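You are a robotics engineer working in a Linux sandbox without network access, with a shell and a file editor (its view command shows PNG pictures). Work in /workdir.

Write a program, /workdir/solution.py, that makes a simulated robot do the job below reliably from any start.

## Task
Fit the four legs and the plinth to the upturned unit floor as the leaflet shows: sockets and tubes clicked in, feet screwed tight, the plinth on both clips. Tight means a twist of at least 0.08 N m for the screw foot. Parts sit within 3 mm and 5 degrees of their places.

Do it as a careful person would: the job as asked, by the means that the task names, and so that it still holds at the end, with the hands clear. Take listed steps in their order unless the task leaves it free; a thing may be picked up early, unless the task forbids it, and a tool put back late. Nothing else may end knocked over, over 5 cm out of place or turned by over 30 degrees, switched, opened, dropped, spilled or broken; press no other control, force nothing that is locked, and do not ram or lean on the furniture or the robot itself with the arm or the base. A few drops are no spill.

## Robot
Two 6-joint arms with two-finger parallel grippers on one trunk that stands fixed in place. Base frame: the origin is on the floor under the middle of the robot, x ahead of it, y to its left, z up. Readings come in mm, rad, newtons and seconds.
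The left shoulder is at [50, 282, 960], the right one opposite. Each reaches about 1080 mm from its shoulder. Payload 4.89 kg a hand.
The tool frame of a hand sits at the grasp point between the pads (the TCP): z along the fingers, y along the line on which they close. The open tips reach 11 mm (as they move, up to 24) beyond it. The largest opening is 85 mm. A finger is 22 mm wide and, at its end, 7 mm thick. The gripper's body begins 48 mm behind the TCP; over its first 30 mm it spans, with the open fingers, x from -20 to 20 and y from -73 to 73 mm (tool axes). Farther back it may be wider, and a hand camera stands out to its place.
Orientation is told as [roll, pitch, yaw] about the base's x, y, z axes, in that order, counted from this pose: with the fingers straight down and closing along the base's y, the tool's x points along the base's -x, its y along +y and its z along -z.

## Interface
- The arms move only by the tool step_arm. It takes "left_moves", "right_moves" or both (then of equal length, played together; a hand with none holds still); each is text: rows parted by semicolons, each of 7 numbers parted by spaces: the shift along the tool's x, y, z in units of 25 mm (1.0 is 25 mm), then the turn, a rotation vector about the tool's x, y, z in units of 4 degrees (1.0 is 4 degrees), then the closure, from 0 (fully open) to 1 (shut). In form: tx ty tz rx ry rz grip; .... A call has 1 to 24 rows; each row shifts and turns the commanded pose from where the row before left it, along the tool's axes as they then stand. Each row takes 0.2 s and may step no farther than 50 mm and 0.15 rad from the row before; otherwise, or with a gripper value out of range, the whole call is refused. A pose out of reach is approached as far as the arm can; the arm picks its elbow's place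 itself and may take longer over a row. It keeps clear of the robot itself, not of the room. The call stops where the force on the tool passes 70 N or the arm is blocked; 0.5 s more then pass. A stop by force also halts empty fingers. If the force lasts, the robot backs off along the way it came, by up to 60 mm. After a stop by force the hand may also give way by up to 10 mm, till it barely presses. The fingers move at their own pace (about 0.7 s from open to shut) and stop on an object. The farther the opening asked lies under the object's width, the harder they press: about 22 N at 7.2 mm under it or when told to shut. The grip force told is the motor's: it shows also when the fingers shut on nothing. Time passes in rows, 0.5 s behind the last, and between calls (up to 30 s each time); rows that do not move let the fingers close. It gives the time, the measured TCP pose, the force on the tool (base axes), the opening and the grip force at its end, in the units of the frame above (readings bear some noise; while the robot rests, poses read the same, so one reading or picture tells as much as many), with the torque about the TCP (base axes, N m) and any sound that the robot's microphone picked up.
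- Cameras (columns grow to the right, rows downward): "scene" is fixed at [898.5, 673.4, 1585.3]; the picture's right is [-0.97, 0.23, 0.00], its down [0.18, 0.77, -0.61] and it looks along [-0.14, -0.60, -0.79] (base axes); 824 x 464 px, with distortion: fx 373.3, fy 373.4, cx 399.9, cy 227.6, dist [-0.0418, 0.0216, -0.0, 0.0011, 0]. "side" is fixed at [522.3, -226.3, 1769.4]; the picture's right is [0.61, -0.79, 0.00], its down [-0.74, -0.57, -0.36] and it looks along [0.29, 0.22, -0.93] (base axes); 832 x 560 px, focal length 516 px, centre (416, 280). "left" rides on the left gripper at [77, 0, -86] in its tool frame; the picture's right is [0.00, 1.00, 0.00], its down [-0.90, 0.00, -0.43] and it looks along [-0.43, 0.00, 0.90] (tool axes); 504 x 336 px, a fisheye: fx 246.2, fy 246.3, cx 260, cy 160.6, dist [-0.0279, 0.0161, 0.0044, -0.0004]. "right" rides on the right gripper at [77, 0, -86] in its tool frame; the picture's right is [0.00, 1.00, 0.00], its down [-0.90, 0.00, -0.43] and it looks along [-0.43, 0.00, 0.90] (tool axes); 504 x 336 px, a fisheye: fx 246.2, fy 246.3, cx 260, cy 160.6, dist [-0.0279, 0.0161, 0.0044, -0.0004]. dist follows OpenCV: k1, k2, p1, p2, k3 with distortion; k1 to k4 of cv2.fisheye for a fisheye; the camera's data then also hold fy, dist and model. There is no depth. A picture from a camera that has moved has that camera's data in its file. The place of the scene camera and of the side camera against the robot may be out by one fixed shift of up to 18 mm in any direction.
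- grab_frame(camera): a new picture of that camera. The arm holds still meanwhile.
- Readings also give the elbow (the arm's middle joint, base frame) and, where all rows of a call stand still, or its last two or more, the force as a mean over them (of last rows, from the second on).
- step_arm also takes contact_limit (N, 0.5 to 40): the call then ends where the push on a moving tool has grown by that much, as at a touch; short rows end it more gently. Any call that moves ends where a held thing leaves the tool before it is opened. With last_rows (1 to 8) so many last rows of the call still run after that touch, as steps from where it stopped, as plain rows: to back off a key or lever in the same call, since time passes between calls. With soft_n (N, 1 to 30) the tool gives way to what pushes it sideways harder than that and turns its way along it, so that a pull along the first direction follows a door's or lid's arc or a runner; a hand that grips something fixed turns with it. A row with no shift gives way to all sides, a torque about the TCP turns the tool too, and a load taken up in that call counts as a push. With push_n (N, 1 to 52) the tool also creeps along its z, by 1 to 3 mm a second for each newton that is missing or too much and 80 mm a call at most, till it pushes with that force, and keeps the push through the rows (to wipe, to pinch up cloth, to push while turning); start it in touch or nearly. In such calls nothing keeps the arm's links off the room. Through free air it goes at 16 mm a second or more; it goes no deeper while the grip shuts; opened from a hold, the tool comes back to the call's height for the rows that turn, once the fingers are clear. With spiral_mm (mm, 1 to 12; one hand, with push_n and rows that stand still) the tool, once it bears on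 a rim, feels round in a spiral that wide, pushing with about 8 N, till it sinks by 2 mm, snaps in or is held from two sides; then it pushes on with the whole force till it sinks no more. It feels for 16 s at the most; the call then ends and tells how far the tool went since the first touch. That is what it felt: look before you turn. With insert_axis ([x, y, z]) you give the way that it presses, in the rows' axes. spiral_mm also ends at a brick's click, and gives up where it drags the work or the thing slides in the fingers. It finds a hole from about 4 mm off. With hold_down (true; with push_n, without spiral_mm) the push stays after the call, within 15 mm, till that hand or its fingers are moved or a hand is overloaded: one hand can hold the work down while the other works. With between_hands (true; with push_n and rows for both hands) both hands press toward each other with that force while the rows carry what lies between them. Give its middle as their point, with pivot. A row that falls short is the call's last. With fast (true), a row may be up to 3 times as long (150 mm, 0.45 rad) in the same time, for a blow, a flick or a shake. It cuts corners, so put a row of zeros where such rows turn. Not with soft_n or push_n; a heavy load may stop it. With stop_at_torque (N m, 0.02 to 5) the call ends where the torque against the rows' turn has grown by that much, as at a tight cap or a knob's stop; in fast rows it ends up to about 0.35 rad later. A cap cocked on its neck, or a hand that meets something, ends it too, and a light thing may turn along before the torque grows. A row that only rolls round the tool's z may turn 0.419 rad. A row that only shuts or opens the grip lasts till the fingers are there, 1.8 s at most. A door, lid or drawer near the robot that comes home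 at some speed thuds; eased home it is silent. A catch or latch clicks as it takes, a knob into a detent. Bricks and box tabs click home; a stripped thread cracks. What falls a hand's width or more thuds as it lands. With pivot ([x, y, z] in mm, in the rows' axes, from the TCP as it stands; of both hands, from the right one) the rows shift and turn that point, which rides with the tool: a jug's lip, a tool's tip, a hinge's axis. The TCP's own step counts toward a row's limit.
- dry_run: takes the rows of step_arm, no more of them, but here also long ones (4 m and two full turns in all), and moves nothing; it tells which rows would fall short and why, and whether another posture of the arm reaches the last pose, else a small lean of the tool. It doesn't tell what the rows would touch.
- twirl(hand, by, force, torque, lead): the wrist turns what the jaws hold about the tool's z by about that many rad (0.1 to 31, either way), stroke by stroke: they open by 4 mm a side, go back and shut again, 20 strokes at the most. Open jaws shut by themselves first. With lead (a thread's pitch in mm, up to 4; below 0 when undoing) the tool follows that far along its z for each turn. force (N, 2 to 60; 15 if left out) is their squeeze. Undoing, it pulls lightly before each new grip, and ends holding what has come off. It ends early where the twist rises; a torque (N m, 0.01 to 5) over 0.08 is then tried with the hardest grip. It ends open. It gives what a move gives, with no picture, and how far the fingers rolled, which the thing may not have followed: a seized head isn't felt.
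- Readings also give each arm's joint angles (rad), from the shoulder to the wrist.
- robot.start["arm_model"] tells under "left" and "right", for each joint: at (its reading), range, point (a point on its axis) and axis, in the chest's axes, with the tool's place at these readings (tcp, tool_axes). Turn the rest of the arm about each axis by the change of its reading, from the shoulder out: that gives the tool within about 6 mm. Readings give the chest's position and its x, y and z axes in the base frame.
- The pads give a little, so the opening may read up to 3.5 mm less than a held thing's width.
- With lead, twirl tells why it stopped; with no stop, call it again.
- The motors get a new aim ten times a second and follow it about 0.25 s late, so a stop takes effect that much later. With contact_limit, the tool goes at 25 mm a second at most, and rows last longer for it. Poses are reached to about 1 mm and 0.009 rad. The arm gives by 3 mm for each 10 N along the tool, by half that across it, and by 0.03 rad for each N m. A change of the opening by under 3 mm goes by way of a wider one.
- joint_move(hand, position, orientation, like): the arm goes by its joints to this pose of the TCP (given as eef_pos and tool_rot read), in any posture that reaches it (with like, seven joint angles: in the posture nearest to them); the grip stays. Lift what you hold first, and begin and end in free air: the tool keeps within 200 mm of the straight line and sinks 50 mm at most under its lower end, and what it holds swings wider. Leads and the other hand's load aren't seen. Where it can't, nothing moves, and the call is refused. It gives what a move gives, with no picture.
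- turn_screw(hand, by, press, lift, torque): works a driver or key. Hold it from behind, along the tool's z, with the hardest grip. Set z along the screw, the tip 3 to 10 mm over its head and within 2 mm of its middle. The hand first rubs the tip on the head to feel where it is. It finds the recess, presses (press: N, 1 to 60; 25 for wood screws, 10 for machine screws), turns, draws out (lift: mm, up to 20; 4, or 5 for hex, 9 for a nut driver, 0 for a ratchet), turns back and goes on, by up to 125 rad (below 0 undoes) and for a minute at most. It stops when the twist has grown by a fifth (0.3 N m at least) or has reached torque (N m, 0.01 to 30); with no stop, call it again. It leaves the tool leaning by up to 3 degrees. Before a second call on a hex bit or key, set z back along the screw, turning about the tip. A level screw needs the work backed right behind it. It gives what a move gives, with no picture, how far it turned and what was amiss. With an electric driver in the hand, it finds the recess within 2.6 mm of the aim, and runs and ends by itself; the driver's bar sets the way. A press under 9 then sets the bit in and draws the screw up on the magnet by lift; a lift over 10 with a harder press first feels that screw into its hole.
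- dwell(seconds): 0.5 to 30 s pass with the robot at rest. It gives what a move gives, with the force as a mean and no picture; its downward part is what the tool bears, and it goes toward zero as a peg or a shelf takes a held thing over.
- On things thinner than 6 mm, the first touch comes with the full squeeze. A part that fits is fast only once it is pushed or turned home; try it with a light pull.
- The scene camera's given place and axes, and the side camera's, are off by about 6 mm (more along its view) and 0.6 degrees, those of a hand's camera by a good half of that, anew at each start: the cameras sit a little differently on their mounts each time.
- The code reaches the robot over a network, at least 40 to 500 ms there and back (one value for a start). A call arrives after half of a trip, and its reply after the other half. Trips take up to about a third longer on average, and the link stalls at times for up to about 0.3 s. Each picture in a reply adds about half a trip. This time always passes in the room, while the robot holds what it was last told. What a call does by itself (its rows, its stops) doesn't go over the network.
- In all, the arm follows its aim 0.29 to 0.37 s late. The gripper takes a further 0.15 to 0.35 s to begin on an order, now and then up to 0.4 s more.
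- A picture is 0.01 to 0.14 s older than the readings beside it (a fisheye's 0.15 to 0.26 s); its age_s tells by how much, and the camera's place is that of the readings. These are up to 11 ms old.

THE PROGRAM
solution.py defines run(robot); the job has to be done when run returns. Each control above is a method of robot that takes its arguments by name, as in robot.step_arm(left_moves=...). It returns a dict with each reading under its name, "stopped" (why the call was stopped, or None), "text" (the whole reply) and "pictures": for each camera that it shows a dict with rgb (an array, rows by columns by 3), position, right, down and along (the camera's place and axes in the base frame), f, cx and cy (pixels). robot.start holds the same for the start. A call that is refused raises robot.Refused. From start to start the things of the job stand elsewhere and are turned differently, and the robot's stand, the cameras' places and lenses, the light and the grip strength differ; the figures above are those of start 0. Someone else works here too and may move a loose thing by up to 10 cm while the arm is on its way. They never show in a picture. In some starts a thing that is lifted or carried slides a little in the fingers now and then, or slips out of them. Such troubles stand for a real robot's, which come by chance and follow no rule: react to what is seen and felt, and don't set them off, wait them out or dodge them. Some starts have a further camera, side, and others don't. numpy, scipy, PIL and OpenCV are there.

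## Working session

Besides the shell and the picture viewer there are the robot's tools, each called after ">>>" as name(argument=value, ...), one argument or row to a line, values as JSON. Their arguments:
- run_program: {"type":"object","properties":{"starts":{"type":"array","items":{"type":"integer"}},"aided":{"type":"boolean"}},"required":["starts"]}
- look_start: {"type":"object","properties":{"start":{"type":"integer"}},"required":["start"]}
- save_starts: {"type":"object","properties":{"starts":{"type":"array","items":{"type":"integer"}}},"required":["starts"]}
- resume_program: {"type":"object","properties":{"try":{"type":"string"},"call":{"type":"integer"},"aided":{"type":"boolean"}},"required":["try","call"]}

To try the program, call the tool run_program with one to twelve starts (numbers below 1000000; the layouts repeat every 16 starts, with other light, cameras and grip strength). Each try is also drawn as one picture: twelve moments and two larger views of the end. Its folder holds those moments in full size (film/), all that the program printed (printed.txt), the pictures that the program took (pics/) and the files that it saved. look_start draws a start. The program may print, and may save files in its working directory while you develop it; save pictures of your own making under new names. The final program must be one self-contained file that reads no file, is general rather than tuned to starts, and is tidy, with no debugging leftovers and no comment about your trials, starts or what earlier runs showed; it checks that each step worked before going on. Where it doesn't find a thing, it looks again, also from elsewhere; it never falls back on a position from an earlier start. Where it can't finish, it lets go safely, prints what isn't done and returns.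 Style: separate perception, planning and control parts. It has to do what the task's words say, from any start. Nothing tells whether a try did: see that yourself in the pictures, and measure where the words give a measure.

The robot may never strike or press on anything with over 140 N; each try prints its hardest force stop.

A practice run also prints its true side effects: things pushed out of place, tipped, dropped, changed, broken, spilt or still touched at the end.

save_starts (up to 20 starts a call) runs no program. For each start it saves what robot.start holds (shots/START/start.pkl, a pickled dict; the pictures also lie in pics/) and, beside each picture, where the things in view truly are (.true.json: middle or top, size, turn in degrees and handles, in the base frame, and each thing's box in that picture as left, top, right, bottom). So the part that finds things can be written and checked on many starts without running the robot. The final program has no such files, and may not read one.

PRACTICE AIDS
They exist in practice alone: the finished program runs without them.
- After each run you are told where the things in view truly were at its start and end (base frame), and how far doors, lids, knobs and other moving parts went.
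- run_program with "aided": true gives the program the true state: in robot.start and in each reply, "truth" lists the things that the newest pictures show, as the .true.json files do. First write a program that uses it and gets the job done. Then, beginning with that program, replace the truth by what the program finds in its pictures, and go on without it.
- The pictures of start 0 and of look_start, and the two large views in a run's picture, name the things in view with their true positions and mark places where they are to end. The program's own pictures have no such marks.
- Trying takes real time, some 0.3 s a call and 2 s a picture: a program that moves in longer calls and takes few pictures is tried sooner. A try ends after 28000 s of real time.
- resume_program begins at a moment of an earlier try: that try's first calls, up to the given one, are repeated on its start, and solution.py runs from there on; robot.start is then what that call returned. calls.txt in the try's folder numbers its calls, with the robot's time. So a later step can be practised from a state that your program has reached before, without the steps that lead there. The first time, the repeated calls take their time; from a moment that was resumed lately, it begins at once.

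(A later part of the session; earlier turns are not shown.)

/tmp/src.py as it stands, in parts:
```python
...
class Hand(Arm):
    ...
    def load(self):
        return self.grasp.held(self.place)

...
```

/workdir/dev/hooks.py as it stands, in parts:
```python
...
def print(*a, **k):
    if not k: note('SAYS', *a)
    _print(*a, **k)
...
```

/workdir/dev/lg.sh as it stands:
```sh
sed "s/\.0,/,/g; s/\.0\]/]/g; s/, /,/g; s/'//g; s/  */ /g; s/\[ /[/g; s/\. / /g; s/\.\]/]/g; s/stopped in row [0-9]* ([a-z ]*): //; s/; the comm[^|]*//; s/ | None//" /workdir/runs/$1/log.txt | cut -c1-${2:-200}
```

```bash
cd /workdir; ls runs/013_start7 runs/011_start7; cat sum.py | head -30; bash dev/lg.sh 011_start7 150 | grep -n -B3 -A12 -i "slip" | head -60; bash dev/lg.sh 013_start7 170 | tail -22; cat dev/x2.py; tail -5 runs/013_start7/calls.txt | cut -c1-200
```

```text
runs/011_start7:
calls.txt
film
film.png
log.txt
pics
printed.txt
solution.py

runs/013_start7:
calls.txt
faced.pkl
film
film.png
log.txt
pics
printed.txt
solution.py
import json,glob,pickle
for s in [16,17,25,41,30,1000,1001,1002]:
    d=pickle.load(open(f'shots/{s}/start.pkl','rb'))
    print('---',s,list(d['pictures']),d['left_eef_pos'],d['right_eef_pos'],d['chest position'], [ (c,p['rgb'].shape,p['f']) for c,p in d['pictures'].items()])
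    seen={}
    for f in glob.glob(f'shots/{s}/pics/*.true.json'):
        for t in json.load(open(f))['things']:
            seen[(t['name'],tuple(t['centre']))]=t
    line={}
    for k,t in sorted(seen.items()):
        line.setdefault(t['name']+str(t['size']),[]).append(f"{[int(x) for x in t['centre']]} y{t['yaw']:.0f}"+(f" T{t['tilt']}" if t['tilt'] else ''))
    for k,v in line.items(): print('  ',k,'; '.join(v))
44-[150 t304] see True tube [870 334 781] err[-0.3 0.6 -0.6] T0/0
45-[154 t311] see True tube [870 334 781] err[-0.2 0.7 -0.7] T0/0
46-[157 t319] ! the held thing left the tool| thud 
47:[157 t319] SAYS the part slipped out of the fingers; looking again
48-[172 t361] again [foot [663 -284 740] err[-0.8 0.8 -1.3] T0/0,foot [792 -213 740] err[-1.3 0.5 -1.5] T0/0,foot [626 -195 740] err[-0.3 0.7 -0.9] T0/0,
49-[172 t361] PICK tube [910 197 782] T1 left lean 16 cost 0.9 open 53.0
50-[176 t375] see True tube [910 197 782] err[-0 1.1 -0.2] T1/0
51-[180 t379] see True tube [910 197 782] err[0.2 1.2 -0.2] T1/0
52-[184 t386] see True tube [910 197 782] err[0.4 1.3 -0.3] T1/0
53-[189 t395] panel True panel [760 1 730] err[-0.1 0.8 -0.6] T0/0 dyaw0.0
54-[189 t395] held tube [836 -96 855] err[2.5 -1.1 1.4] T2/1 moved [-2.5 -0.4 -1.1] [0.1 1.3 -0 ]
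55-[192 t403] ! it sank and bears again,or is held from two sides| snap 
56-[192 t403] press [827.1 -91.7 842 ] [1.6 0.3 2.6] 37.1 t: 402.6
57-[194 t407] PICK tube [954 345 781] T0 left lean 8 cost 0.7 open 53.0
58-[197 t413] see True tube [954 345 781] err[0.1 0.7 -1.3] T0/0
59-[200 t416] see True tube [954 345 781] err[0.2 0.9 -1.3] T0/0
[89 t1252] stroke 4 3 False () left 0
[97 t1270] clip -2.5 clip [838 95 784] err[-0.4 -0 -1.3] T0/0 dyaw0.5
[106 t1296] clip 9.8 clip [838 -94 785] err[-0.6 -0.5 -1.4] T0/1 dyaw-1.3
[123 t1330] stroke 9 9 False () right 0
[131 t1348] clip 5.4 clip [838 -93 785] err[-0.8 0.6 -0.4] T0/0 dyaw3.4
[145 t1375] stroke 5 5 False () right 0
[153 t1394] clip -0.3 clip [838 -94 784] err[-0.8 0.8 -0.7] T0/0 dyaw3.6
[153 t1394] CHECKPOINT
[153 t1394] PICK plinth [759 -404 795] T0 right lean 28 cost 1.8 open 32.0
[156 t1401] see True plinth [759 -400 795] err[-0.6 1.1 -1.1] T0/0 dyaw-0.0
[160 t1407] see True plinth [760 -400 795] err[-0.4 1.1 -1.2] T0/0 dyaw-0.1
[174 t1446] plinth 0.7303370786516854 plinth [881 1 841] err[0.1 -0.6 -0.3] T0/0 dyaw0.3 plinth [881 2 841] err[0.3 -0.4 -0.2] T0/0 dyaw0.3
[176 t1452] ! the force on the tool changed by as much as was asked; the 
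[176 t1452] in True [-0.56 116.28 31.43 1 ] [-0.9 0 -4.5]
[177 t1453] down False [-0.96 116.48 26.93 1 ] [0.4 0.4 -4.3] [-0.05 0 -0.02]
[178 t1454] down False [-0.56 117.28 21.13 1 ] [0 1 -4.7] [-0.04 -0.02 -0.02]
[179 t1455] down False [-0.66 117.18 16.83 1 ] [-0.1 -0.8 -4.3] [-0.07 0.02 0 ]
[180 t1456] down False [-0.76 116.88 11.83 1 ] [-0.7 0.8 -5.4] [-0.04 -0.01 0.01]
[181 t1458] down False [0.04 117.29 6.73 1 ] [-0.3 0.9 -4.7] [-0.01 0.05 0.01]
[182 t1459] down False [0.44 116.83 1.03 1 ] [0.3 0.7 -5.3] [-0.05 0.01 0.04]
[183 t1460] down False [-0.42 116.93 0.22 1 ] [-0.1 0.9 3.6] [-0.12 0.08 0.01]
[184 t1461] down False [-0.74 117.31 0.24 1 ] [-0.5 1.9 10.8] [-0.11 0.09 -0.04]

def run(robot):
    f=Fitter(_Spy(robot)); f.world,_=load_state('/workdir/dev/s7.pkl',[h.camera for h in f.hands])
    try:
        for leg in (0,1): f.face_clip(leg)
        note('CHECKPOINT'); save_state('faced.pkl',f.world,[h.camera for h in f.hands],{})
        f.fit_plinth()
        f.look_at(carry(f.world.panel.pose, np.array([[95, 100, 60.0]]))[0], 3, [f.hands[1]],230)
    except Exception: note(_tb.format_exc())
665 1478.3 s step_arm
666 1478.6 s grab_frame
667 1484.5 s step_arm
668 1486.8 s step_arm
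669 1487.1 s grab_frame
```

```bash
cd /workdir; grep -ho "| [a-zA-Z', \[\]]* *$" runs/*/log.txt | sort | uniq -c; grep -h -i -o ".\{30\}pop.\{30\}" runs/*/printed.txt | head -5;  grep -h "  !" runs/*/log.txt | sed 's/.*!//; s/row [0-9]*//; s/(left)//; s/(right)//' | cut -c1-140 | sort | uniq -c | sort -rn | head -20; head -3 runs/011_start7/calls.txt; sed -n '157,159p' runs/011_start7/calls.txt
python - <<'E'
import json,glob
for s in range(16):
    seen={}
    for f in glob.glob(f'shots/{s}/pics/*.true.json'):
        for t in json.load(open(f))['things']:
            if t['name'][-4:] in('anel','inth'): seen[t['name'][-5:]]=([int(x) for x in t['centre']],round(t['yaw']))
    print(s,sorted(seen.items()))
E
```

```text
     15  stopped in  (left hand): it sank and bears again, or is held from two sides; the comm | snap 
      3  stopped in  (right hand): the torque grew by the amount asked; the commanded pose is  | None 
      3  stopped in  (right hand): it sank and bears again, or is held from two sides; the com | snap 
      2  stopped in  (left hand): the torque grew by the amount asked; the commanded pose is n | None 
      1  stopped in  (right hand): the force on the tool changed by as much as was asked; the | None 
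      1  stopped in  (left hand): the held thing left the tool; the commanded pose is now the | thud 
      1  stopped in  (left hand): the force on the tool passed its limit at 76 N (the readings | None 
1 1.9 s step_arm
2 5.2 s step_arm
3 5.6 s grab_frame
157 318.8 s step_arm
158 320.4 s step_arm
159 322.6 s step_arm
0 [('linth', ([810, -351, 796], -180)), ('panel', ([835, 85, 731], -97))]
1 [('linth', ([710, -401, 796], -180)), ('panel', ([710, 0, 731], -90))]
2 [('linth', ([810, -351, 796], -180)), ('panel', ([823, 24, 731], -90))]
3 [('linth', ([710, -451, 796], -180)), ('panel', ([714, -29, 731], -88))]
4 [('linth', ([810, -251, 796], -180)), ('panel', ([817, 153, 731], -89))]
5 [('linth', ([760, -401, 796], -180)), ('panel', ([760, 0, 731], -90))]
6 [('linth', ([810, -401, 796], -180)), ('panel', ([810, 0, 731], -90))]
7 [('linth', ([760, -401, 796], -180)), ('panel', ([760, 0, 731], -90))]
8 [('linth', ([810, -451, 796], -180)), ('panel', ([818, -28, 731], -84))]
9 [('linth', ([1051, -90, 796], -90)), ('panel', ([645, -73, 731], -5))]
10 [('linth', ([810, -351, 796], -180)), ('panel', ([810, 50, 731], -90))]
11 [('linth', ([810, -401, 796], -180)), ('panel', ([779, -14, 731], -90))]
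12 [('linth', ([810, -401, 796], -180)), ('panel', ([810, 0, 731], -90))]
13 [('linth', ([760, -301, 796], -180)), ('panel', ([760, 100, 731], -90))]
14 [('linth', ([760, -401, 796], -180)), ('panel', ([725, 17, 731], -178))]
15 [('linth', ([760, -401, 796], -180)), ('panel', ([760, 0, 731], -90))]
```

```bash
cd /workdir; grep -h -i -o ".\{0,60\}\bpop.\{0,60\}" -r runs/*/printed.txt runs/*/*.txt | head -5; python - <<'E'
import json,glob
L={}
for s in [5,7,15,6,12,11,27-16]:
    seen={}
    for f in glob.glob(f'shots/{s}/pics/*.true.json'):
        for t in json.load(open(f))['things']:
            seen[(t['name'].split()[-1][:2],tuple(int(x) for x in t['centre'][:2]))]=1
    print(s,' '.join(f'{n}{x},{y}' for n,(x,y) in sorted(seen)))
E
```

```text
1.2, -0.1, 8.0] M [0.32, 0.01, 0.0] w 71.3 gf 2.9  ['heard: pop, pop'] {'heard': 'pop, pop'}
1.2, -0.1, 8.0] M [0.32, 0.01, 0.0] w 71.3 gf 2.9  ['heard: pop, pop'] {'heard': 'pop, pop'}
5 cl605,-315 cl904,-338 fo602,-201 fo705,-204 fo720,-296 fo872,-254 pa760,0 pl760,-401 so725,406 so899,301 so986,346 so996,174 tu572,210 tu830,214 tu838,403 tu1044,428
7 cl851,-323 cl877,-236 fo626,-196 fo664,-285 fo765,-318 fo793,-213 pa760,0 pl760,-401 so573,406 so588,206 so754,405 so794,283 tu844,424 tu870,333 tu910,196 tu954,344
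15 cl581,-339 cl826,-225 fo616,-209 fo657,-306 fo723,-212 fo804,-329 pa760,0 pl760,-401 so583,290 so647,439 so796,292 so995,249 tu901,396 tu909,196 tu971,54 tu973,119
6 cl917,-335 cl927,-207 fo646,-318 fo705,-215 fo769,-322 fo821,-236 pa810,0 pl810,-401 so625,358 so695,255 so910,297 so919,406 tu619,191 tu722,429 tu771,190 tu996,320
12 cl614,-134 cl880,-206 fo627,-263 fo727,-235 fo753,-340 fo884,-297 pa810,0 pl810,-401 so785,255 so818,440 so884,343 so897,251 tu671,421 tu918,427 tu995,41 tu1000,167
11 cl798,-337 cl877,-225 fo668,-310 fo690,-209 fo801,-259 fo938,-341 pa779,-14 pl810,-401 so693,199 so789,197 so855,326 so909,441 tu883,188 tu949,217 tu980,43 tu992,147
11 cl798,-337 cl877,-225 fo668,-310 fo690,-209 fo801,-259 fo938,-341 pa779,-14 pl810,-401 so693,199 so789,197 so855,326 so909,441 tu883,188 tu949,217 tu980,43 tu992,147
```

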